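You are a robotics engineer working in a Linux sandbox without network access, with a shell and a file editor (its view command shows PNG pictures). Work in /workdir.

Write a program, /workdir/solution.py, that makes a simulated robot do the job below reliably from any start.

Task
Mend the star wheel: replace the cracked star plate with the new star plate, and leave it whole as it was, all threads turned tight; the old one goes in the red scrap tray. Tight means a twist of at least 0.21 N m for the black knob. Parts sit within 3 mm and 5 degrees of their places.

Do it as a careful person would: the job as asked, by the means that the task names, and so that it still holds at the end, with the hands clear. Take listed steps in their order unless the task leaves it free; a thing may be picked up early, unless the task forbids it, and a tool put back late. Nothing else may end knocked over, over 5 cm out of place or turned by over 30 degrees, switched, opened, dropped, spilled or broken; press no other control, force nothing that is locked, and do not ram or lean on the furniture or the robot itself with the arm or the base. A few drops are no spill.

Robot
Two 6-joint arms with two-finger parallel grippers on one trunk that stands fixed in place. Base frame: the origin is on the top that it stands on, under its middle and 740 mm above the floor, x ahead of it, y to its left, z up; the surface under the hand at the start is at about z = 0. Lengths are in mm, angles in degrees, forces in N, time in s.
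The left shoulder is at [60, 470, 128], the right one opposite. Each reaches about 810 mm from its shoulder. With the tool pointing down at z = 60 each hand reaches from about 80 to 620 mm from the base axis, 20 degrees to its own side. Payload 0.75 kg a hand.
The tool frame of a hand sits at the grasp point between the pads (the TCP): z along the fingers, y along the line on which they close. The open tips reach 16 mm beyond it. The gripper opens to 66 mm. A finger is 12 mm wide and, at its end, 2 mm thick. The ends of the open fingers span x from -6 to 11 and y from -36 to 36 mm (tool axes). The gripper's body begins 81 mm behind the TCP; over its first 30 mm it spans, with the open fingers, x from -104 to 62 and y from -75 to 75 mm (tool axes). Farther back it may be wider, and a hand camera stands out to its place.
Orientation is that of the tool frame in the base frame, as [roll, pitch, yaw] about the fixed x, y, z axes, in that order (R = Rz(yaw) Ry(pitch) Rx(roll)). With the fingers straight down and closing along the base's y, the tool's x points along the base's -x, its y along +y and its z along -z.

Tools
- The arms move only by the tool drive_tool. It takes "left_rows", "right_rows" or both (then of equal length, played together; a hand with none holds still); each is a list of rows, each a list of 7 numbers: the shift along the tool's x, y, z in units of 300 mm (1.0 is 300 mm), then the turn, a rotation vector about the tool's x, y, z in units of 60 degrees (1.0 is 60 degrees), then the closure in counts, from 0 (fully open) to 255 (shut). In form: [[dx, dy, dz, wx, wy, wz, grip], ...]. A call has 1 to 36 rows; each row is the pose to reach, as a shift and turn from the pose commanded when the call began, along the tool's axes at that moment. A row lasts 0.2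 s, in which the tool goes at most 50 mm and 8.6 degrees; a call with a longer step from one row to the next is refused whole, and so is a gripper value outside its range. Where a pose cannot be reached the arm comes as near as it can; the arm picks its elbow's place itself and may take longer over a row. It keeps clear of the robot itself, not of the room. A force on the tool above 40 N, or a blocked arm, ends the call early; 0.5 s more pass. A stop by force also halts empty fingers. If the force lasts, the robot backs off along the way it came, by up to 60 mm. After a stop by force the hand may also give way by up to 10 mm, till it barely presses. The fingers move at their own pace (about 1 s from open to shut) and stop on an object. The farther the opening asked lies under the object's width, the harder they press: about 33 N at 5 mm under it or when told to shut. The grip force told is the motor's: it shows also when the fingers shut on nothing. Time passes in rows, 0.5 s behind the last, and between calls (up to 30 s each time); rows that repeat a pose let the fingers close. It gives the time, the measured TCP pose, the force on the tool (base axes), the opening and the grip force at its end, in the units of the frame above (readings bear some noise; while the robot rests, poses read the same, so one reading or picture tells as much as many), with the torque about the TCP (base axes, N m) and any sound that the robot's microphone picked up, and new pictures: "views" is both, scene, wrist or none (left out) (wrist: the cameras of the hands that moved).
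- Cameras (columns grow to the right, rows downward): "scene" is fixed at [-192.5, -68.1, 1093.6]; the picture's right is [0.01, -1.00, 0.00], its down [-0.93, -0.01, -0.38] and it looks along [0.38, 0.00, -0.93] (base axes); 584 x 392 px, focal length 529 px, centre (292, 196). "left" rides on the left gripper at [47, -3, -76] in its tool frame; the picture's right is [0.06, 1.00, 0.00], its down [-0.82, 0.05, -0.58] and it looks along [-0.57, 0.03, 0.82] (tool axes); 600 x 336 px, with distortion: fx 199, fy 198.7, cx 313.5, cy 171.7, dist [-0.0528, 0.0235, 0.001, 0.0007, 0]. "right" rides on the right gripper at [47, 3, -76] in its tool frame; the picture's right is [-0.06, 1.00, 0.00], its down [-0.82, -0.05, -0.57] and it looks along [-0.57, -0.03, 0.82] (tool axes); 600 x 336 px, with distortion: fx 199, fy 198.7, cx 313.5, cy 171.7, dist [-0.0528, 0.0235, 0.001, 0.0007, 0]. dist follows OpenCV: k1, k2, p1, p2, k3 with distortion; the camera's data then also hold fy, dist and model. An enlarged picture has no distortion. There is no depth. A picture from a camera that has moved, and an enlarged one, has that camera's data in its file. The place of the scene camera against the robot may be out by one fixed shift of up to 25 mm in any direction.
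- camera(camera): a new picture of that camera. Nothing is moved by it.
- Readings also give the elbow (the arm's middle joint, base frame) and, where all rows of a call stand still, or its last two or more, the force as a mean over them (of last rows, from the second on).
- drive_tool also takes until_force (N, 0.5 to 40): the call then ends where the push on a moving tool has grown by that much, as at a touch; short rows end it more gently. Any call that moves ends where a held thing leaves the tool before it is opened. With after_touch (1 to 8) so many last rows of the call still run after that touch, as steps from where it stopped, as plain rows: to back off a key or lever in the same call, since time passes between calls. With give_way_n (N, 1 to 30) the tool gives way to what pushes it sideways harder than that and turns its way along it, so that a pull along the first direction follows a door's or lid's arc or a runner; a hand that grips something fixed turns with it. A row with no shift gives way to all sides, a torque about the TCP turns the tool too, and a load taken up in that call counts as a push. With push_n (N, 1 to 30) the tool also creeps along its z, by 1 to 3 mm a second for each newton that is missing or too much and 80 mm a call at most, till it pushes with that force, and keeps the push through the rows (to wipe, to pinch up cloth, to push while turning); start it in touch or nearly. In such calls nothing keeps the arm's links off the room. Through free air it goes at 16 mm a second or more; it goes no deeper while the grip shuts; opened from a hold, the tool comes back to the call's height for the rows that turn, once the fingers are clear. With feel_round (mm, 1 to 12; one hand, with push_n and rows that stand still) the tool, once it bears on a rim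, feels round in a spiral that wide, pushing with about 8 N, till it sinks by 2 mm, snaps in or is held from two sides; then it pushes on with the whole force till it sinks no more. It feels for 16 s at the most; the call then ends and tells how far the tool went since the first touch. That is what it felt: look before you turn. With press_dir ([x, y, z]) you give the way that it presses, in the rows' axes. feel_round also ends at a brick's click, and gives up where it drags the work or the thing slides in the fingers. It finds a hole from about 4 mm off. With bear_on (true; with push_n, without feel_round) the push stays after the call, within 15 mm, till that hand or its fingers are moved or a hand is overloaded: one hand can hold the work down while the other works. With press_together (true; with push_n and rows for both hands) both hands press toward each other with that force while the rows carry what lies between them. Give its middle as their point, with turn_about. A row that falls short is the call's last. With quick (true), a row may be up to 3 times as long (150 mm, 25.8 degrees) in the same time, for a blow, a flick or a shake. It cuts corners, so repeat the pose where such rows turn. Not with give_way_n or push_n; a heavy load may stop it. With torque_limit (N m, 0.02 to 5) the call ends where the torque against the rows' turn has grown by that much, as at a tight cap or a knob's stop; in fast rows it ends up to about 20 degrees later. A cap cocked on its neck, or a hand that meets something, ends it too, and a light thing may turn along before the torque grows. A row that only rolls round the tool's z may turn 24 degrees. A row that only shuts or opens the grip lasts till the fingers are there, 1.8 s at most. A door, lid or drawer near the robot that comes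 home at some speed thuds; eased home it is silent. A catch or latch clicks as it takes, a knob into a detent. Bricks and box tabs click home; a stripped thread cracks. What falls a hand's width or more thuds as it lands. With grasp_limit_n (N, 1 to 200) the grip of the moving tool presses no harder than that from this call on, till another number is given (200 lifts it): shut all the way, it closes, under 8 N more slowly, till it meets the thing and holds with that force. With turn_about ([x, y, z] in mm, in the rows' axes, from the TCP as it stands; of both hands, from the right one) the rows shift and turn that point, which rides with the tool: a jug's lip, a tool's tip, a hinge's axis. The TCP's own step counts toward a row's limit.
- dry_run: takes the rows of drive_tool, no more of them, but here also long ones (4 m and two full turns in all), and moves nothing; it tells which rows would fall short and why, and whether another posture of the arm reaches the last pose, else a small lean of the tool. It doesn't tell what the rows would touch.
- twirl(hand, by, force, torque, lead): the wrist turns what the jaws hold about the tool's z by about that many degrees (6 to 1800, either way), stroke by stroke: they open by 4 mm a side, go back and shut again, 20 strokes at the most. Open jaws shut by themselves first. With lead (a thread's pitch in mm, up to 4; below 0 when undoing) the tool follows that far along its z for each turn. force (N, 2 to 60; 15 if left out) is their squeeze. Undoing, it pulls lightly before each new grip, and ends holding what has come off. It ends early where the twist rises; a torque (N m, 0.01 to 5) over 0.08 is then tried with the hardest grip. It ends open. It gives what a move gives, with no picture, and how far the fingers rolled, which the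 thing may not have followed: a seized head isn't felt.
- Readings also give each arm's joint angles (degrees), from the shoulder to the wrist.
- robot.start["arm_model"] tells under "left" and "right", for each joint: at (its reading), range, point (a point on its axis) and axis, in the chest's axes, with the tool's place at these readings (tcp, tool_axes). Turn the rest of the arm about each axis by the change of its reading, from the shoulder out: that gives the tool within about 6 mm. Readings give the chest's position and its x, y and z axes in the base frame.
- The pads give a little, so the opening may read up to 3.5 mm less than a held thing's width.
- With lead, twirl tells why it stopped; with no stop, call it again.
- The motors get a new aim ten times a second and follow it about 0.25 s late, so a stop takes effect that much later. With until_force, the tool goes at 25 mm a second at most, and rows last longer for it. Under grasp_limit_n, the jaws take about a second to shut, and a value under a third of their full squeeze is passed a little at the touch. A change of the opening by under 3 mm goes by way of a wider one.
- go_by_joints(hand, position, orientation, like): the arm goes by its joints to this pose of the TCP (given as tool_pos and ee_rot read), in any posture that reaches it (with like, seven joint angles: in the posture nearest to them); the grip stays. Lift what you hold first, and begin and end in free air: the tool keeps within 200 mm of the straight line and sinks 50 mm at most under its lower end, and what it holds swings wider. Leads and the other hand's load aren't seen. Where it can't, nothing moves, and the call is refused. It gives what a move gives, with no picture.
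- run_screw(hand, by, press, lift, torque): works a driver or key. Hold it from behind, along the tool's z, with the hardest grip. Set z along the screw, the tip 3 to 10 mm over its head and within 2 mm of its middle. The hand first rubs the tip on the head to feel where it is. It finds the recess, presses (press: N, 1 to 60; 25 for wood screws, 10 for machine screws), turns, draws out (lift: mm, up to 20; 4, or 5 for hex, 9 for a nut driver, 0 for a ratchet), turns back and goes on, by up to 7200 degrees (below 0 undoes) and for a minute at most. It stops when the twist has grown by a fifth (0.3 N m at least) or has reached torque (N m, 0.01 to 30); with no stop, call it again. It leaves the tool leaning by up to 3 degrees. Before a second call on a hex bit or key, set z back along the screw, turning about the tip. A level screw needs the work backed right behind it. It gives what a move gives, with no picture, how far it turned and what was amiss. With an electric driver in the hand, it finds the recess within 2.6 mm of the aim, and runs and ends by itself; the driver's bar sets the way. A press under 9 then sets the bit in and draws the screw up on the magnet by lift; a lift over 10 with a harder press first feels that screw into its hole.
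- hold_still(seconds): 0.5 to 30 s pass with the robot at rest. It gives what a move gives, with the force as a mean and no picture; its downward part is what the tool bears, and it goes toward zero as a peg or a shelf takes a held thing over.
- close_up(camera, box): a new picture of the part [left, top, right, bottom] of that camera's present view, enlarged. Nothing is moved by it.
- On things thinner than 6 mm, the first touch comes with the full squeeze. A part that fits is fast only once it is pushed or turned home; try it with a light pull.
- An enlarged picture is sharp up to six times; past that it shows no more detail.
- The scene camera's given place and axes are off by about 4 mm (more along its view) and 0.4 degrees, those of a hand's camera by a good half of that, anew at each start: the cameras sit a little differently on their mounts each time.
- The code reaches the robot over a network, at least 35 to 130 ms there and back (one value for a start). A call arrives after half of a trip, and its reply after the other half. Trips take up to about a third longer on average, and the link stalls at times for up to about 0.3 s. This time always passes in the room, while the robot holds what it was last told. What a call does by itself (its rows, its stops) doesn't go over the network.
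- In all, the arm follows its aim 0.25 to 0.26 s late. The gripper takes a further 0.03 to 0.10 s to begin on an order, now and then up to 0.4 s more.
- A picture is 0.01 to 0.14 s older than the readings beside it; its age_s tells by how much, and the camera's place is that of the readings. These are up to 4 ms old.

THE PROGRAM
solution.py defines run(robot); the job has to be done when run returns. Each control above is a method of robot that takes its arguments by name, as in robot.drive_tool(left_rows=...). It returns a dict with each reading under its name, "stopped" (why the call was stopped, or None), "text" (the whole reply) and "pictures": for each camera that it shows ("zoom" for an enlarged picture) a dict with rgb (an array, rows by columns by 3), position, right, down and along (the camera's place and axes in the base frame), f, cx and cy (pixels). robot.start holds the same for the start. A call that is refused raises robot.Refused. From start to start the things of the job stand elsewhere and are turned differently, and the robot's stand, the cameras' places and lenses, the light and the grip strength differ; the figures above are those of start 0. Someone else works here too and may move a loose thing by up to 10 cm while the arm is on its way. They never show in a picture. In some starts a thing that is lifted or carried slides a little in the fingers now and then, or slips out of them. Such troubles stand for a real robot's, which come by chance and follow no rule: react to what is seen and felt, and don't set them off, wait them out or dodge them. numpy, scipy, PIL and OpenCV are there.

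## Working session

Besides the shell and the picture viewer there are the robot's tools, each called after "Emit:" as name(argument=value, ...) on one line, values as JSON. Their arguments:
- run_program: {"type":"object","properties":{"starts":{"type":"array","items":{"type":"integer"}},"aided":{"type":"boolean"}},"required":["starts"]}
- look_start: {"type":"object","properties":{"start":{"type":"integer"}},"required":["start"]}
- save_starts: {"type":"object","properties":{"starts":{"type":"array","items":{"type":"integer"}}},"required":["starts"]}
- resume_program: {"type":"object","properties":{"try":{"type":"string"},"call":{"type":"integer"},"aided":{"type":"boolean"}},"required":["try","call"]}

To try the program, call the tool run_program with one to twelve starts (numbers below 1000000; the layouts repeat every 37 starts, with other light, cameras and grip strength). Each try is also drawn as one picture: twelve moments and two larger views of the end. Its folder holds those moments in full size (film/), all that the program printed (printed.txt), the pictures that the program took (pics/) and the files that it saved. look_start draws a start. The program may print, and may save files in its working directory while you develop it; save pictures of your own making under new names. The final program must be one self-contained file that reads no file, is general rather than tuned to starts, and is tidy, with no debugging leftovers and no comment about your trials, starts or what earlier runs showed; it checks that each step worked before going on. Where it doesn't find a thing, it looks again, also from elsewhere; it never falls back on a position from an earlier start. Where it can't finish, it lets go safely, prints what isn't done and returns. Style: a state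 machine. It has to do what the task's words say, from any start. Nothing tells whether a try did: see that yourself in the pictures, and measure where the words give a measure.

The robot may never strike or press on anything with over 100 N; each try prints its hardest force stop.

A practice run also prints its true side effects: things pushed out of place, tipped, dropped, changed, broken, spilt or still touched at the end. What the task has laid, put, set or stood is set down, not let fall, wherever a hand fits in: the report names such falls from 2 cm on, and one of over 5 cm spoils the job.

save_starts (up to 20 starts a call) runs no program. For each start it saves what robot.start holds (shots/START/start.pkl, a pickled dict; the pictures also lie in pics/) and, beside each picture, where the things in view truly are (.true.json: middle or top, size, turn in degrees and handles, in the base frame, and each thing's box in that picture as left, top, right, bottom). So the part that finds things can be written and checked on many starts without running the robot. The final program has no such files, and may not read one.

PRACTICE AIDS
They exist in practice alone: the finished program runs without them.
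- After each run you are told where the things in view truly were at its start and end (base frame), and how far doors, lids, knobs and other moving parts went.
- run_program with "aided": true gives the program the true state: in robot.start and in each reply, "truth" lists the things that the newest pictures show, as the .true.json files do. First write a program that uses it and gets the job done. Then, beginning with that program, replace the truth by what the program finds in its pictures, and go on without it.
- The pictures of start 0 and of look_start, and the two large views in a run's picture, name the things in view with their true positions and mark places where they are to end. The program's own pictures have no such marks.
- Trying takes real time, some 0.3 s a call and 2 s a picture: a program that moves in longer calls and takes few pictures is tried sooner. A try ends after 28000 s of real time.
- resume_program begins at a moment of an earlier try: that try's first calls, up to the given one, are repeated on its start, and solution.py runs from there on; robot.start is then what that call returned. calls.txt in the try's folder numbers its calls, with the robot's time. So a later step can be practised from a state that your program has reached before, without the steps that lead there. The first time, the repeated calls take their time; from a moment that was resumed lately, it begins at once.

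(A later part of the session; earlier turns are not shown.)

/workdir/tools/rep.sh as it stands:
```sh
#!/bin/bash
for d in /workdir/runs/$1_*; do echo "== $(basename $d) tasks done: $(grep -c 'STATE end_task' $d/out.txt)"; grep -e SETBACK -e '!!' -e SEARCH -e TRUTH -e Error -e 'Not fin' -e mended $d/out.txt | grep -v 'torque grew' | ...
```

```bash
cd /workdir; tools/rep.sh 017 10 200
```

```text
== 017_start0 tasks done: 10
SEARCH spacer to the wheel [376.18 450.5   57.12] [373.69 451.34   2.25]
Not finished: None. Left to do: spacer to the wheel, spacer to the wheel, blue plate to the wheel, knob to the wheel, knob to the wheel, knob to the wheel.
== 017_start11 tasks done: 16
The star wheel is mended, and the cracked plate is in the scrap tray.
== 017_start12 tasks done: 0
SETBACK 112 the knob is not to be seen in the hand ['lay', 'set_down', 'sight_load']
   TRUTH black knob [211.0, 50.0, 113.0] 0
   TRUTH black knob [157.0, 81.0, 113.0] 0
   TRUTH black knob [197.0, 600.0, 16.0] 98
   !! 114 197.2 left [210.98 627.2   56.77] 0.3 ['stopped in row 2 (left hand): the held thing left the tool; the commanded pose is now the measured one']
SETBACK 114 stopped in row 2 (left hand): the held thing left the tool; the commanded pose is now the measured one ['recover', 'relax', 'play']
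   TRUTH black knob [211.0, 50.0, 113.0] 0
   TRUTH black knob [157.0, 81.0, 113.0] 0
   TRUTH black knob [198.0, 601.0, 14.0] 90
SEARCH knob to the table [209.99 626.95 150.82] [157.22  17.61 109.  ]
== 017_start15 tasks done: 16
The star wheel is mended, and the cracked plate is in the scrap tray.
== 017_start17 tasks done: 16
The star wheel is mended, and the cracked plate is in the scrap tray.
== 017_start19 tasks done: 16
The star wheel is mended, and the cracked plate is in the scrap tray.
== 017_start2 tasks done: 16
The star wheel is mended, and the cracked plate is in the scrap tray.
== 017_start3 tasks done: 16
   !! 465 695.1 left [142.16 103.32 113.86] 38.0 ["stopped in row 3 (left hand): the force on the tool changed by as much as was asked; the commanded pose now lies on the row's line, as far along as t
SETBACK 465 stopped in row 3 (left hand): the force on the tool changed by as much as was asked; the commanded pose now lies on the row's line, as far along as the tool got ['mount', 'touch_down', 'mo
   TRUTH new star plate [175.0, 51.0, 102.0] 1
The star wheel is mended, and the cracked plate is in the scrap tray.
== 017_start4 tasks done: 7
SETBACK 410 the cracked plate has slipped out ['carry', 'sight_load']
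   TRUTH cracked star plate [175.0, 50.0, 55.0] 0
   !! 412 597.3 right [140.81  -3.05 138.92] 0.1 ['stopped in row 1 (right hand): the held thing left the tool; the commanded pose is now the measured one']
SETBACK 412 stopped in row 1 (right hand): the held thing left the tool; the commanded pose is now the measured one ['recover', 'relax', 'play']
   TRUTH cracked star plate [175.0, 50.0, 55.0] 0
SEARCH cracked plate to the tray [141.01  -2.41 146.71] [171.44  48.58  49.85]
   !! 439 623.4 right [148.15 -94.22 189.73] 0.0 ['stopped in row 8 (right hand): the held thing left the tool; the commanded pose is now the measured one']
SETBACK 439 stopped in row 8 (right hand): the held thing left the tool; the commanded pose is now the measured one ['scrap', 'sight_tray', 'travel', 'move', 'follow', 'play']
   TRUTH cracked star plate [175.0, 50.0, 55.0] 0
SEARCH cracked plate to the tray [148.19 -91.91 191.28] [171.23  48.05  49.96]
== 017_start6 tasks done: 16
The star wheel is mended, and the cracked plate is in the scrap tray.
== 017_start8 tasks done: 16
   !! 448 667.6 left [212.52 102.83 114.47] 37.7 ["stopped in row 5 (left hand): the force on the tool changed by as much as was asked; the commanded pose now lies on the row's line, as far along as t
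SETBACK 448 stopped in row 5 (left hand): the force on the tool changed by as much as was asked; the commanded pose now lies on the row's line, as far along as the tool got ['mount', 'touch_down', 'mo
   TRUTH new star plate [175.0, 49.0, 104.0] 3
The star wheel is mended, and the cracked plate is in the scrap tray.
== 017_start9 tasks done: 16
The star wheel is mended, and the cracked plate is in the scrap tray.
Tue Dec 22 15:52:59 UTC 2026
```

```bash
cd /workdir && wc -l src/*.py && cat src/1_geom.py src/2_view.py
```

```text
   90 src/1_geom.py
  157 src/2_view.py
  135 src/3_shapes.py
  135 src/4_table.py
  275 src/5_arm.py
  553 src/6_job.py
 1345 total
"""Mend the star wheel: take it apart, scrap the cracked plate, and build it up again on the new one.

The class Job at the end is the state machine. Each of its states is a method that returns the next.
"""

import copy
from dataclasses import dataclass
from typing import Callable

import cv2
import numpy as np
from scipy import ndimage, optimize
from scipy.spatial.transform import Rotation

# ---------------------------------------------------------------------------
# Poses: 4 x 4 matrices, mm and degrees
# ---------------------------------------------------------------------------


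def pose(position=(0, 0, 0), turn=(0, 0, 0)):
    """The pose with this position and this rotation vector."""
    T = np.eye(4)
    T[:3, :3] = Rotation.from_rotvec(turn, degrees=True).as_matrix()
    T[:3, 3] = position
    return T


def upright(xy, z, yaw=0.0):
    return pose((xy[0], xy[1], z), (0, 0, yaw))


def hand_down(xy, z, yaw):
    """A tool pose with the fingers down and the camera looking toward yaw."""
    return upright(xy, z, yaw) @ pose(turn=(0, 180, 0))


def inverse(T):
    return np.linalg.inv(T)


def apply(T, points):
    return np.asarray(points, float) @ T[:3, :3].T + T[:3, 3]


def nudged(T, step):
    """T shifted by step[:3] and turned about its own origin by step[3:], in base axes."""
    moved = pose(T[:3, 3] + step[:3], step[3:])
    moved[:3, :3] = moved[:3, :3] @ T[:3, :3]
    return moved


def gap(start, end):
    """The step with which nudged() leads from start to end."""
    turn = Rotation.from_matrix(end[:3, :3] @ start[:3, :3].T).as_rotvec(degrees=True)
    return np.r_[end[:3, 3] - start[:3, 3], turn]


def raised(T, by):
    return pose((0, 0, by)) @ T


def at_height(T, z):
    return raised(T, z - T[2, 3])


def turned(T, yaw):
    return T @ pose(turn=(0, 0, yaw))


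def wrap(angle, period=360.0):
    return (angle + period / 2) % period - period / 2


def heading(vector):
    return float(np.degrees(np.arctan2(vector[1], vector[0])))


def toward(yaw):
    return np.array([np.cos(np.radians(yaw)), np.sin(np.radians(yaw))])


def lean(T):
    """The angle between a pose's z axis and the vertical."""
    return float(np.degrees(np.arccos(min(1.0, abs(T[2, 2])))))


def norm(vector):
    return float(np.linalg.norm(vector))


# ---------------------------------------------------------------------------
# Pictures, and fitting the edges of known shapes to them
# ---------------------------------------------------------------------------


def camera_pose(picture):
    axes = np.array([picture["right"], picture["down"], picture["along"]]).T
    return pose(picture["position"], Rotation.from_matrix(axes).as_rotvec(degrees=True))


def sample(image, pixels):
    """The image's values at an (n, m, 2) array of pixels."""
    pixels = np.clip(pixels, -1e4, 1e4).astype(np.float32)
    return cv2.remap(image, pixels[..., 0], pixels[..., 1], cv2.INTER_LINEAR, borderMode=cv2.BORDER_REPLICATE)


def edge_field(image, blur, floor):
    """Cosine and sine of twice the edges' direction, fading where the contrast is under floor."""
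    smooth = cv2.GaussianBlur(image, (0, 0), blur)
    dx = cv2.Sobel(smooth, cv2.CV_32F, 1, 0, scale=1 / 8)
    dy = cv2.Sobel(smooth, cv2.CV_32F, 0, 1, scale=1 / 8)
    xx, xy, yy = (dx * dx).mean(2), (dx * dy).mean(2), (dy * dy).mean(2)
    return np.dstack([xx - yy, 2 * xy]) / (xx + yy + floor ** 2)[..., None]


def doubled(normals):
    """What edge_field gives at clear edges with these normals."""
    return np.c_[normals[:, 0] ** 2 - normals[:, 1] ** 2, 2 * normals[:, 0] * normals[:, 1]]


class View:
    """A picture with its lens and the pose of its camera."""

    def __init__(self, picture, camera=None):
        self.rgb = np.asarray(picture["rgb"], np.float32)
        self.camera = camera_pose(picture) if camera is None else camera
        self.focal = np.array([picture["f"], picture.get("fy") or picture["f"]], float)
        self.centre = np.array([picture["cx"], picture["cy"]], float) - 0.5
        self.dist = np.zeros(5) if picture.get("dist") is None else np.array(picture["dist"], float)
        self.hidden = np.zeros(self.rgb.shape[:2], np.uint8)

    def hide(self, polygon):
        """Leave out the part of the picture that this polygon in space covers."""
        cv2.fillPoly(self.hidden, [np.clip(self.project(polygon), -2e4, 2e4).astype(np.int32)], 1)

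    def project(self, points):
        local = apply(inverse(self.camera), points)
        depth = np.maximum(local[..., 2], 1.0)
        x, y = local[..., 0] / depth, local[..., 1] / depth
        k1, k2, p1, p2, k3 = self.dist
        rr = x * x + y * y
        gain = 1 + rr * (k1 + rr * (k2 + rr * k3))
        bent = [x * gain + 2 * p1 * x * y + p2 * (rr + 2 * x * x), y * gain + p1 * (rr + 2 * y * y) + 2 * p2 * x * y]
        return np.stack(bent, -1) * self.focal + self.centre

    def on_level(self, pixels, z):
        """Where the rays through these pixels meet the level z."""
        flat = (np.reshape(pixels, (-1, 1, 2)) - self.centre) / self.focal
        flat = cv2.undistortPoints(flat, np.eye(3), self.dist).reshape(-1, 2)
        rays = np.c_[flat, np.ones(len(flat))] @ self.camera[:3, :3].T
        return self.camera[:3, 3] + rays * ((z - self.camera[2, 3]) / np.minimum(rays[:, 2:], -1e-3))

    def shows(self, pixels, margin=2):
        height, width = self.rgb.shape[:2]
        inside = np.clip(pixels, margin, np.array([width, height]) - 1 - margin)
        column, row = np.moveaxis(np.round(inside).astype(int), -1, 0)
        return np.all(inside == pixels, axis=-1) & (self.hidden[row, column] == 0)

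    def edges(self, shape, T):
        """A shape's edge points at pose T: in space, in the picture, and their normals there."""
        points, tangents = shape(apply(inverse(T), self.camera[:3, 3]))
        pixels = self.project(apply(T, points))
        along = self.project(apply(T, points + 0.05 * tangents)) - pixels
        along /= np.linalg.norm(along, axis=1)[:, None] + 1e-12
        keep = self.shows(pixels)
        return apply(T, points)[keep], pixels[keep], np.c_[-along[:, 1], along[:, 0]][keep]

    def nearest_edges(self, pixels, normals, reach):
        """How far along each normal the likeliest edge lies, and its contrast."""
        steps = np.arange(-reach - 2, reach + 2.01, 0.5)
        profile = sample(self.rgb, pixels[:, None] + normals[:, None] * steps[:, None])
        slope = 2 * ndimage.gaussian_filter1d(profile, 1.4, axis=1, order=1, mode="nearest")
        slope = np.sqrt((slope ** 2).mean(2))
        before, here, after = slope[:, :-2], slope[:, 1:-1], slope[:, 2:]
        merit = (here >= before) & (here > after)
        merit = merit * here / (here + 6) * np.exp(-0.5 * (steps[1:-1] / (0.7 * reach)) ** 2)
        best = np.arange(len(pixels)), merit.argmax(1)
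        bend = np.minimum(before[best] - 2 * here[best] + after[best], -1e-6)
        shift = np.clip(0.25 * (before[best] - after[best]) / bend, -0.25, 0.25)
        return steps[1:-1][best[1]] + shift, here[best] * (merit[best] > 0)


def fit(views, shape, guess, spread, reaches=(5, 3, 2, 1.5, 1.5), start=None):
    """The pose near guess at which shape lies on the views' edges, and the share of it that does.

    spread tells how far guess may be out, for each part of a step as in nudged().
    """
    T, share = guess if start is None else start, 0.0
    stiffness = np.diag(1 / np.array(spread, float) ** 2)
    for reach in reaches:
        slopes, misses, contrasts = [], [], []
        for view in views:
            points, pixels, normals = view.edges(shape, T)
            if not len(points):
                continue
            moves = [np.broadcast_to(axis, points.shape) for axis in np.eye(3)]
            moves += [np.radians(np.cross(axis, points - T[:3, 3])) for axis in np.eye(3)]
            slopes.append(((view.project(points + 0.01 * np.array(moves)) - pixels) * normals).sum(2).T / 0.01)
            miss, contrast = view.nearest_edges(pixels, normals, reach)
            misses.append(miss)
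            contrasts.append(contrast)
        if sum(map(len, misses)) < 12:
            return T, 0.0
        slopes, misses, contrasts = np.vstack(slopes), np.concatenate(misses), np.concatenate(contrasts)
        step, off = np.zeros(6), gap(guess, T)
        for scale in reach * np.array([1, 0.6, 0.4, 0.3, 0.25, 0.25]):
            weights = contrasts ** 2 / (contrasts ** 2 + 4) / (1 + ((misses - slopes @ step) / scale) ** 2) ** 2
            weighted = slopes.T * weights
            step = np.linalg.solve(weighted @ slopes + stiffness, weighted @ misses - stiffness @ off)
        T = nudged(T, step)
        share = float(np.mean((np.abs(misses - slopes @ step) < 0.6 * reach) & (contrasts > 1.2)))
    return T, share


def slide(view, shape, guess, span, step, yaws=(0,), blur=1.2):
    """The best match of shape among level shifts of guess by up to span and the given turns."""
    field = edge_field(view.rgb, blur, 1.5)
    line = np.arange(-span, span + 0.01, step)
    shifts = np.stack(np.meshgrid(line, line, [0.0]), -1).reshape(-1, 3)
    best = guess, -1.0
    for yaw in yaws:
        T = turned(guess, yaw)
        points, _, normals = view.edges(shape, T)
        if len(points) < 12:
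            continue
        pixels = view.project(points + shifts[:, None])
        scores = ((sample(field, pixels) * doubled(normals)).sum(2) * view.shows(pixels)).mean(1)
        if scores.max() > best[1]:
            best = pose(shifts[scores.argmax()]) @ T, float(scores.max())
    return best


def best_of(matches):
    """Of pairs of a pose and its score, the best."""
    return max(matches, key=lambda match: match[1])


def seek(view, shape, guess, span, spread):
    """Fit shape from guess, and from its best match within span of guess. Gives the better fit."""
    if norm(guess[:3, 3] - view.camera[:3, 3]) / view.focal[0] < 0.3:
        step, blur, reaches = 0.5, 2.0, (8, 5, 3, 2.5, 2.5)
    else:
        step, blur, reaches = 1.0, 1.2, (5, 3, 2, 1.5, 1.5)
    starts = guess, slide(view, shape, guess, span, step, blur=blur)[0]
    return best_of(fit([view], shape, guess, spread, reaches, start) for start in starts)
```

```bash
cd /workdir && cat src/3_shapes.py src/4_table.py
```

```text
# ---------------------------------------------------------------------------
# The parts' shapes. Each has its origin in the middle of its underside, and
# gives the edge points and their tangents as seen from an eye in its own frame.
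# ---------------------------------------------------------------------------

PLATE_RADIUS, PLATE_THICK = 80.0, 10.0
POCKET_CIRCLE, POCKET_RADIUS = 74.0, 18.5
BORE_RADIUS, HOLE_RADIUS = 12.75, 4.75
STUD_TOP = 110.4
STUDS = [36.0 * toward(angle) for angle in (0, 120, 240)]
POCKETS = [POCKET_CIRCLE * toward(angle) for angle in range(30, 360, 60)]


def arc(centre, radius, count, first=0.0, last=360.0):
    """Points on a circle's arc, and their directions from its centre."""
    normals = toward(first + (last - first) * (np.arange(count) + 0.5) / count).T
    return np.asarray(centre) + radius * normals, normals


def at_level(points, normals, z):
    flat = np.zeros(len(points))
    return np.c_[points, flat + z], np.c_[-normals[:, 1], normals[:, 0], flat]


def joined(pieces):
    return np.vstack([piece[0] for piece in pieces]), np.vstack([piece[1] for piece in pieces])


def plate_outline():
    """The rim and the bore of a star plate, with normals that point out of the material."""
    R, C, r = PLATE_RADIUS, POCKET_CIRCLE, POCKET_RADIUS
    tooth = 30 - np.degrees(np.arccos((R * R + C * C - r * r) / (2 * R * C)))
    pocket = np.degrees(np.arccos((r * r + C * C - R * R) / (2 * r * C)))
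    teeth = joined([arc((0, 0), R, 16, angle - tooth, angle + tooth) for angle in range(0, 360, 60)])
    hollows = [arc(at, r, 22, heading(-at) - pocket, heading(-at) + pocket) for at in POCKETS]
    points, normals = joined(hollows + [arc((0, 0), BORE_RADIUS, 30)])
    return joined([teeth, (points, -normals)])


OUTLINE = plate_outline()
HOLES = joined([(points, -normals) for points, normals in (arc(at, HOLE_RADIUS, 16) for at in STUDS)])


def in_plate(points):
    radius = np.linalg.norm(points, axis=-1)
    solid = (radius < PLATE_RADIUS) & (radius > BORE_RADIUS)
    for centres, size in ((POCKETS, POCKET_RADIUS), (STUDS, HOLE_RADIUS)):
        for centre in centres:
            solid &= np.linalg.norm(points - centre, axis=-1) > size
    return solid


def plate_shape(holes=True, faces=True):
    """A star plate; faces: with the edges between its top and the sides in view."""
    points, normals = joined([OUTLINE, HOLES]) if holes else OUTLINE

    def shape(eye):
        sight = (eye[:2] - points) * PLATE_THICK / max(eye[2], 2 * PLATE_THICK)
        side = (sight * normals).sum(1)
        low = (side > 0) & ~in_plate(points + sight) & ~in_plate(points + sight / 2)
        top = (side <= 0) | (faces & (side > 2))
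        return joined([at_level(points[top], normals[top], PLATE_THICK), at_level(points[low], normals[low], 0)])

    return shape


def segment(start, end, count):
    start, end = np.array(start, float), np.array(end, float)
    shares = (np.arange(count)[:, None] + 1) / (count + 1)
    return start + (end - start) * shares, np.tile((end - start) / norm(end - start), (count, 1))


def finger_shape(width):
    """The outline of the fingers' ends, in the tool's frame."""
    pieces = []
    for side in (-1, 1):
        y = side * width / 2
        pieces += [segment((-1.4, y, 16), (8.5, y, 16), 14),
                   segment((-1.4, y, 16), (-12.1, y + side * 2.97, -14), 24),
                   segment((8.5, y + side * 1.76, 16), (14.6, y + side * 14.8, -14), 24)]
    return lambda eye: joined(pieces)


def finger_cover(width):
    """Two polygons in the tool's frame that cover the fingers as the hand's camera sees them."""
    corners = np.array([(9.5, -0.7, 17), (-2.4, -0.7, 17), (-29.5, 6.8, -60), (-29.5, 95, -60),
                        (22.5, 95, -24), (22.5, 24, -24), (17, 16, -17), (9.5, 2, 17)])
    return [(corners + (0, width / 2, 0)) * (1, side, 1) for side in (-1, 1)]


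def circle(radius, z, count=40, centre=(0, 0)):
    return at_level(*arc(centre, radius, count), z)


def near_arc(radius, z, eye, count=20, half=75):
    return at_level(*arc((0, 0), radius, count, heading(eye) - half, heading(eye) + half), z)


def flanks(radius, low, high, eye, count=8):
    """The two straight sides of an upright cylinder's outline."""
    if norm(eye[:2]) < 1.5 * radius:
        return []
    spread = np.degrees(np.arccos(radius / norm(eye[:2])))
    feet = [radius * toward(heading(eye) + side * spread) for side in (-1, 1)]
    return [segment((*foot, low), (*foot, high), count) for foot in feet]


def spacer_shape(eye):
    pieces = [circle(10, 32), circle(4.75, 31, 24)] + flanks(10, 0, 32, eye)
    return joined(pieces + [near_arc(10, 0, eye)] * (norm(eye[:2]) > 20))


def knob_shape(eye):
    """The brass ring in a knob's top."""
    return joined([circle(6.3, 22), circle(4.7, 22)])


def holes_shape(eye):
    return at_level(*HOLES, PLATE_THICK)


def hub_shape(eye):
    corners = [np.array(corner) for corner in ((1, 1), (-1, 1), (-1, -1), (1, -1))]
    pieces = [circle(5, 13, 16, 53 * corner) for corner in corners]
    for start, end in zip(corners, corners[1:] + corners[:1]):
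        z = 0 if eye[:2] @ (start + end) / 2 > 65 else 8.5
        pieces.append(segment((*65 * start, z), (*65 * end, z), 24))
    points, tangents = joined(pieces)
    crossing = points + (eye - points) * (45 - points[:, 2:]) / (eye[2] - points[:, 2:])
    free = np.linalg.norm(crossing[:, :2], axis=1) > 52
    rim, normals = arc((0, 0), 48, 80)
    return joined([(points[free], tangents[free]), circle(9.3, 60, 24),
                   at_level(rim, normals, np.where(normals @ eye[:2] > 48, 40.5, 49.5))])


# ---------------------------------------------------------------------------
# The table, seen as a plan
# ---------------------------------------------------------------------------

CELL = 2.0
PLAN = np.stack(np.meshgrid(np.arange(-100, 560, CELL), np.arange(-760, 760, CELL)), -1)
TRAY_HALF, TRAY_RIM, TRAY_FLOOR = 105.0, 28.0, 4.0


def is_blue(rgb):
    return (rgb[..., 2] > 1.9 * rgb[..., 0]) & (rgb[..., 2] > 1.15 * rgb[..., 1]) & (rgb[..., 2] > 60)


def is_red(rgb):
    return (rgb[..., 0] > 1.5 * rgb[..., 1]) & (rgb[..., 0] > 1.35 * rgb[..., 2]) & (rgb[..., 0] > 50)


def distance_from(xy):
    return np.linalg.norm(PLAN - np.asarray(xy)[:2], axis=-1)


def room_in(mask):
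    """How far each cell lies from the nearest one outside mask."""
    return CELL * ndimage.distance_transform_edt(mask)


def peak(scores):
    return PLAN.reshape(-1, 2)[scores.argmax()], float(scores.max())


def plan(view, z):
    """The view as a plan of the level z, and the cells that it shows."""
    pixels = view.project(np.dstack([PLAN, np.full(PLAN.shape[:2], z)]))
    steep = distance_from(view.camera[:3, 3]) < 1.5 * (view.camera[2, 3] - z)
    return sample(view.rgb, pixels), ndimage.binary_erosion(view.shows(pixels) & steep, iterations=3)


def correlate(layer, stamp):
    return cv2.filter2D(layer.astype(np.float32), -1, stamp.astype(np.float32), borderType=cv2.BORDER_CONSTANT)


def match_plate(view, z, allowed):
    """The best match of a level star plate with its underside at z and its middle in an allowed cell."""
    image, seen = plan(view, z + PLATE_THICK)
    field = edge_field(image, 1.0, 1.0) * seen[..., None]
    half = int(PLATE_RADIUS / CELL) + 1
    matches = []
    for yaw in range(0, 60, 3):
        points, normals = (part @ upright((0, 0), 0, yaw)[:2, :2].T for part in OUTLINE)
        stamp = np.zeros((2 * half + 1, 2 * half + 1, 2))
        np.add.at(stamp, tuple(np.round(points / CELL).astype(int).T[::-1] + half), doubled(normals) / len(points))
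        xy, score = peak(allowed * sum(correlate(field[..., k], stamp[..., k]) for k in (0, 1)))
        matches.append((upright(xy, z, yaw), score))
    return best_of(matches)


def fit_blue_plate(view, xy, z):
    """The pose of the blue plate near xy in a view whose own pose may be well out. Gives what fit gives."""
    stencil = copy.copy(view)
    stencil.rgb = np.dstack([is_blue(view.rgb) * np.float32(100)] * 3)
    shape, spread, fits = plate_shape(holes=False, faces=False), (20, 20, 20, 6, 6, 10), []
    for level in z + np.arange(-24, 25, 8):
        T, _ = match_plate(stencil, level, distance_from(xy) < 100)
        T, _ = fit([stencil], shape, T, spread, (10, 10, 8, 6, 4, 3, 2))
        fits.append(fit([view], shape, T, spread, (2, 1.5, 1.5)))
    return best_of(fits)


def knobs_aligned(view, plate):
    """The plate's pose, turned by one tooth if that puts its holes under the black knobs."""
    tops = np.array([circle(10, PLATE_THICK + 22, 20, stud)[0] for stud in STUDS])
    return min((plate, turned(plate, 60)), key=lambda T: is_blue(sample(view.rgb, view.project(apply(T, tops)))).mean())


def holes_are_odd(view, plate):
    """Whether the plate's holes lie one tooth on from where its pose has them."""
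    even, odd = (slide(view, holes_shape, turned(plate, yaw), 1, 0.5)[1] for yaw in (0, 60))
    print('holes', even, odd)
    return odd > even


def match_tray(views):
    """The pose of the square that fits the red in the views best, and the share of it that is seen red."""
    evidence = np.zeros(PLAN.shape[:2])
    for view in views:
        image, seen = plan(view, TRAY_RIM)
        evidence += seen * np.where(is_red(image), 1, -1)
    line = np.arange(-150, 151, CELL)
    cells, matches = np.stack(np.meshgrid(line, line), -1), []
    for yaw in range(-45, 45, 3):
        stamp = np.abs(cells @ upright((0, 0), 0, yaw)[:2, :2]).max(2) <= TRAY_HALF
        xy, score = peak(correlate(np.sign(evidence), stamp / stamp.sum()))
        matches.append((upright(xy, TRAY_FLOOR, yaw), score))
    return best_of(matches)


def plain_cells(view):
    """The cells in which the view shows nothing but table, and all that it shows."""
    image, shown = plan(view, 0)
    if not shown.any():
        return shown, shown
    shade = cv2.GaussianBlur(image, (0, 0), 1.0) / (np.median(image[shown], axis=0) + 1)
    slope = np.hypot(*np.gradient(shade, CELL, axis=(0, 1))).max(2)
    return shown & (slope < 0.009) & (shade.min(2) > 0.6), shown


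class Table:
    """The part of the table that is bare before any part is laid on it."""

    def __init__(self, views, low_things):
        bare = np.any([room_in(plain_cells(view)[0]) > 8 for view in views], axis=0)
        self.bare = room_in(room_in(bare) < 25) < 30
        low = np.any([self.bare] + [distance_from(xy) < radius for xy, radius in low_things], axis=0)
        self.elbow_room = room_in(low).astype(np.float32)  # the distance from all that may be tall

    def room_at(self, points):
        return sample(self.elbow_room, (points[None, :, :2] - PLAN[0, 0]) / CELL)[0]

    def clearance(self, T):
        """How far the gripper's body at pose T stays from all that may be tall."""
        body = [(-104, 0, -81), (-60, -75, -81), (-60, 75, -81), (62, -75, -81), (62, 75, -81), (0, 0, 0)]
        return float(self.room_at(apply(T, body)).min())

    def detour(self, poses, shoulder):
        """A pose by way of which the hand keeps farther from tall things than on these."""
        start, end = poses[0][:3, 3], poses[-1][:3, 3]

        def cost(via):
            way = np.vstack([np.linspace(start, via[:3, 3], 15), np.linspace(via[:3, 3], end, 15)])
            cramped = np.maximum(140 - self.room_at(way), 0) + 3 * np.maximum(160 - np.hypot(*(way[:, :2] - shoulder).T), 0)
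            return np.linalg.norm(np.diff(way, axis=0), axis=1) @ (1 + (cramped[1:] / 40) ** 2)

        return min((pose((-back, 0, 0)) @ T for T in poses for back in range(0, 121, 30)), key=cost)
```

```bash
cd /workdir && cat src/5_arm.py
```

```text
# ---------------------------------------------------------------------------
# Arms
# ---------------------------------------------------------------------------


class Setback(Exception):
    """A step did not work out."""


class Chain:
    """The kinematics of one arm's six moving joints."""

    MOVING = [0, 1, 3, 4, 5, 6]

    def __init__(self, model, chest):
        self.rest = np.array(model["at"])[self.MOVING]
        self.limits = np.array(model["range"])[self.MOVING]
        self.points = np.array(model["point"])[self.MOVING] + chest
        axes = np.array(model["axis"])[self.MOVING]
        self.axes = axes / np.linalg.norm(axes, axis=1)[:, None]
        turn = Rotation.from_matrix(np.array(model["tool_axes"]).T).as_rotvec(degrees=True)
        self.tool = pose(np.array(model["tcp"]) + chest, turn)

    def forward(self, joints):
        """The tool's pose, and its step (as in nudged) for a degree of each joint."""
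        T, axes, points = np.eye(4), [], []
        for axis, point, angle in zip(self.axes, self.points, joints - self.rest):
            axes.append(T[:3, :3] @ axis)
            points.append(apply(T, point))
            T = T @ pose(point, axis * angle) @ pose(-point)
        T, axes = T @ self.tool, np.array(axes)
        return T, np.vstack([np.radians(np.cross(axes, T[:3, 3] - np.array(points))).T, axes.T])

    def solve(self, target, joints):
        """The joint angles near the given ones that reach target, or None."""
        joints = np.array(joints, float)
        for _ in range(25):
            T, jacobian = self.forward(joints)
            step = np.linalg.lstsq(jacobian, gap(T, target), rcond=None)[0]
            joints += step / max(1.0, np.abs(step).max() / 25)
            if np.abs(step).max() < 0.01:
                return joints
        return None


class Arm:
    """One arm. Its poses are true ones: the readings, put right by what its camera saw."""

    PLAY = np.array([0.22, 0.7, 0.45, 0.17, 0.17, 0.22])  # how far friction lets each joint trail
    TRAVEL = 165.0  # at this height the hand and its load pass over the wheel

    def __init__(self, robot, side):
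        self.robot, self.side = robot, side
        self.chain = Chain(robot.start["arm_model"][side], np.array(robot.start["chest position"]))
        self.shoulder = self.chain.points[1, :2]
        self.lens = robot.start["pictures"][side]
        self.table = None
        self.closure = 0
        self.lead = np.zeros(6)  # how far each joint's aim lies ahead of it
        self.offsets = np.zeros(6)  # true joint angles less the readings
        self.joints = None
        self.note(robot.start)
        self.mount = inverse(self.read) @ camera_pose(self.lens)

    # -- readings

    def note(self, reply, aimed=None):
        self.read = pose(reply[self.side + "_tool_pos"])
        self.read[:3, :3] = Rotation.from_euler("xyz", reply[self.side + "_ee_rot"], degrees=True).as_matrix()
        rounded = np.array(reply[self.side + "_joint angles"])[Chain.MOVING]
        joints = self.chain.solve(self.read, rounded)
        if joints is None or np.abs(joints - rounded).max() > 1:
            joints = rounded
        if aimed is None or reply["stopped"]:
            self.lead = np.zeros(6)
        else:
            self.lead = self.lead + aimed - (joints - self.joints)
        self.joints = joints
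        self.width = reply[self.side + "_width"]
        self.push = reply[self.side + "_wrist_force"][2]
        self.torque = reply[self.side + "_wrist_torque"][2]
        return reply.get("stopped")

    @property
    def tool(self):
        return self.chain.forward(self.joints + self.offsets)[0]

    @property
    def holding(self):
        return self.closure == 255 and self.width > 5

    def correct(self, tool):
        """Take tool as the true pose at the present readings."""
        joints = self.chain.solve(tool, self.joints + self.offsets)
        if joints is not None:
            self.offsets = joints - self.joints

    def outward(self, xy):
        return heading(np.asarray(xy)[:2] - self.shoulder)

    def twist(self, T):
        """How far the hand is rolled from looking away from its shoulder."""
        return wrap(heading(-T[:3, 0]) - self.outward(T[:2, 3]))

    @staticmethod
    def reach(z):
        """How far from the shoulder the hand can point down at the height z."""
        return np.sqrt(590 ** 2 - (z + 72) ** 2)

    def vantage(self, xy, z, short=30.0, twist=0.0):
        """A pose within reach from which the camera looks at xy."""
        yaw = self.outward(xy) + twist
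        out = np.asarray(xy)[:2] - short * toward(yaw) - self.shoulder
        return hand_down(self.shoulder + toward(heading(out)) * np.clip(norm(out), 190, self.reach(z)), z, yaw)

    # -- the camera

    def look(self, at=None, across=None):
        """A picture; with at and across, an enlarged one of so many millimetres around that point."""
        view = View(self.lens, self.tool @ self.mount)
        if across is None:
            picture = self.robot.camera(camera=self.side)["pictures"][self.side]
        else:
            whole = np.array(view.rgb.shape[1::-1])
            half = whole * np.clip(across * view.focal[1] / norm(at - view.camera[:3, 3]) / whole[1], 0.2, 0.9) / 2
            middle = np.clip(view.project(at), half, whole - half)
            box = [int(value) for value in (*(middle - half), *(middle + half))]
            picture = self.robot.close_up(camera=self.side, box=box)["pictures"]["zoom"]
        view = View(picture, view.camera)
        for cover in finger_cover(self.width):
            view.hide(apply(self.tool, cover))
        return view

    def calibrate(self):
        """Find the camera's true place on the hand from how it sees the open fingers."""
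        view, shape = self.look(self.tool[:3, 3], 75), finger_shape(self.width)
        view.camera, view.hidden[:] = self.mount, 0
        start, _ = slide(view, shape, np.eye(4), 10, 0.5, blur=2.5)
        fingers, share = fit([view], shape, np.eye(4), (4, 4, 4, 0.1, 0.1, 0.25), (10, 7, 5, 3, 2, 1.5, 1.5), start)
        if share > 0.8:
            self.mount = inverse(fingers) @ self.mount
        return share > 0.8

    # -- motion

    def in_play(self, lead):
        """The part of a lead that friction accounts for. In free air the rest is only the arm's sag."""
        return np.clip(lead, -self.PLAY, self.PLAY)

    def drive(self, rows, aimed, **options):
        rows = [[*map(float, row[:3] / 300), *map(float, row[3:] / 60), self.closure] for row in rows]
        try:
            return self.note(self.robot.drive_tool(**{self.side + "_rows": rows}, **options), aimed)
        except self.robot.Refused as refusal:
            raise Setback(str(refusal)) from refusal

    def play(self, steps, **options):
        """Move the joints' aim through these steps, each counted from the present aim."""
        aim = self.joints + self.lead
        start = inverse(self.chain.forward(aim)[0])
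        rows = [gap(np.eye(4), start @ self.chain.forward(aim + step)[0]) for step in steps]
        stopped = self.drive(rows, steps[-1], **options)
        if stopped:
            raise Setback(stopped)

    def follow(self, poses, **options):
        """Go through the poses, each joint's aim leading by its play."""
        joints, aims, lead = self.joints + self.offsets, [], self.in_play(self.lead)
        for T in poses:
            after = self.chain.solve(T, joints)
            if after is None or np.any(after < self.chain.limits[:, 0]) or np.any(after > self.chain.limits[:, 1]):
                raise Setback(f"the {self.side} hand cannot reach {np.round(T[:3, 3])}")
            lead = self.in_play(lead + 4 * (after - joints))
            joints = after
            aims.append(joints + lead)
        start = self.joints + self.offsets + self.lead
        for first in range(0, len(aims), 36):
            batch = aims[first:first + 36]
            self.play([aim - start for aim in batch], **options)
            start = batch[-1]
        self.lead = self.in_play(self.lead)

    def path(self, start, end, stride):
        """Poses along a straight line, rolling the way that the wrist's range allows."""
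        roll = self.twist(end) - self.twist(start) + wrap(self.outward(end[:2, 3]) - self.outward(start[:2, 3]))
        step = gap(nudged(start, np.r_[0, 0, 0, 0, 0, roll]), end)
        count = int(np.ceil(max(1, norm(step[:3]) / stride, (abs(roll) + norm(step[3:])) / 6)))
        shares = np.arange(1, count + 1) / count
        return [nudged(nudged(start, np.r_[0, 0, 0, 0, 0, roll * s]), step * s) for s in shares]

    def move(self, *targets, stride=30.0, **options):
        poses = [self.tool]
        for target in targets:
            poses += self.path(poses[-1], target, stride)
        self.follow(poses[1:], **options)

    def travel(self, target):
        """Go to target by way of a height that is clear of the work, and around tall things."""
        over = []
        if norm(gap(self.tool, target)[:2]) > 8 or abs(self.twist(target) - self.twist(self.tool)) > 10:
            over = [at_height(T, max(T[2, 3], self.TRAVEL)) for T in (self.tool, target)]
            if self.table and norm(gap(*over)[:2]) > 150:
                over.insert(1, self.table.detour(self.path(*over, 30), self.shoulder))
        self.move(*over, target)

    def park(self):
        self.travel(hand_down(self.shoulder + (220, 0), 250, 0))

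    def settle(self, target, within=0.5, height=2.0, point=(0, 0, 0)):
        """Work off what friction leaves between the free hand and target, judged at a point of the tool."""
        for _ in range(10):
            T, jacobian = self.chain.forward(self.joints + self.offsets)
            jacobian[:3] += np.radians(np.cross(jacobian[3:].T, T[:3, :3] @ point)).T
            miss = gap(T @ pose(point), target @ pose(point))
            if abs(miss[2]) > height or norm(miss[3:5]) > 0.6 + within or norm(miss[:2]) > 2.5 + within:
                step = np.linalg.solve(jacobian, miss)
            elif norm(miss[:2]) > within or abs(miss[5]) > within:
                step = np.r_[0, 0, 0, 0.8 * np.linalg.solve(jacobian[[0, 1, 5], 3:], miss[[0, 1, 5]])]
            else:
                return
            lead = self.in_play(6 * step)
            change = np.where(np.abs(step) > 0.06, step + lead - self.lead, -0.3 * self.lead)
            self.play([change / 2, change])
            self.lead = self.in_play(self.lead)
            within, height = within + 0.04, height + 0.05

    def rise(self, by):
        """The joints' step that lifts the hand by so much."""
        return np.linalg.solve(self.chain.forward(self.joints + self.offsets)[1], [0, 0, by, 0, 0, 0])

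    def relax(self):
        """Stop pressing or pulling: aim at where the hand is."""
        self.play([-self.lead / 2, -self.lead])

    def touch_down(self, target, above=6.0):
        """Come down in short steps from just above target till the load bears on something."""
        self.move(raised(target, above), stride=4, until_force=15)
        free, aimed = self.push, self.tool[2, 3]
        while aimed > target[2, 3] - 12:
            self.play([self.rise(-1.7)])
            aimed -= 1.7
            if self.push > free + 5 or self.tool[2, 3] > aimed + 4:
                return
        raise Setback("nothing bears the part")

    def comes_free(self):
        """Pull lightly, and tell whether what the hand holds comes along."""
        start = self.tool[2, 3]
        for _ in range(5):
            self.play([self.rise(3)])
            if self.tool[2, 3] > start + 2:
                return True
            if self.push < -15:
                break
        self.relax()
        return False

    def roll(self, by, step=22.0, sink=0.0, **options):
        """Roll the hand clockwise as seen from above. Tells whether the torque stopped it."""
        count = int(np.ceil(abs(by) / step))
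        whole = np.array([0, 0, sink, 0, 0, by])
        jacobian, axes = self.chain.forward(self.joints)[1], self.read[:3, :3]
        aimed = self.rise(-sink) + np.r_[0, 0, 0, 0, 0, by * np.sign(jacobian[3:, 5] @ axes[:, 2])]
        stopped = self.drive([whole * k / count for k in range(1, count + 1)], aimed, **options)
        if stopped and "torque" not in stopped:
            raise Setback(stopped)
        return bool(stopped)

    def jaws(self, width):
        closure = int(np.clip(round(255 * (1 - width / 66)), 0, 255))
        if closure != self.closure:
            self.closure = closure
            self.play([np.zeros(6)])
```

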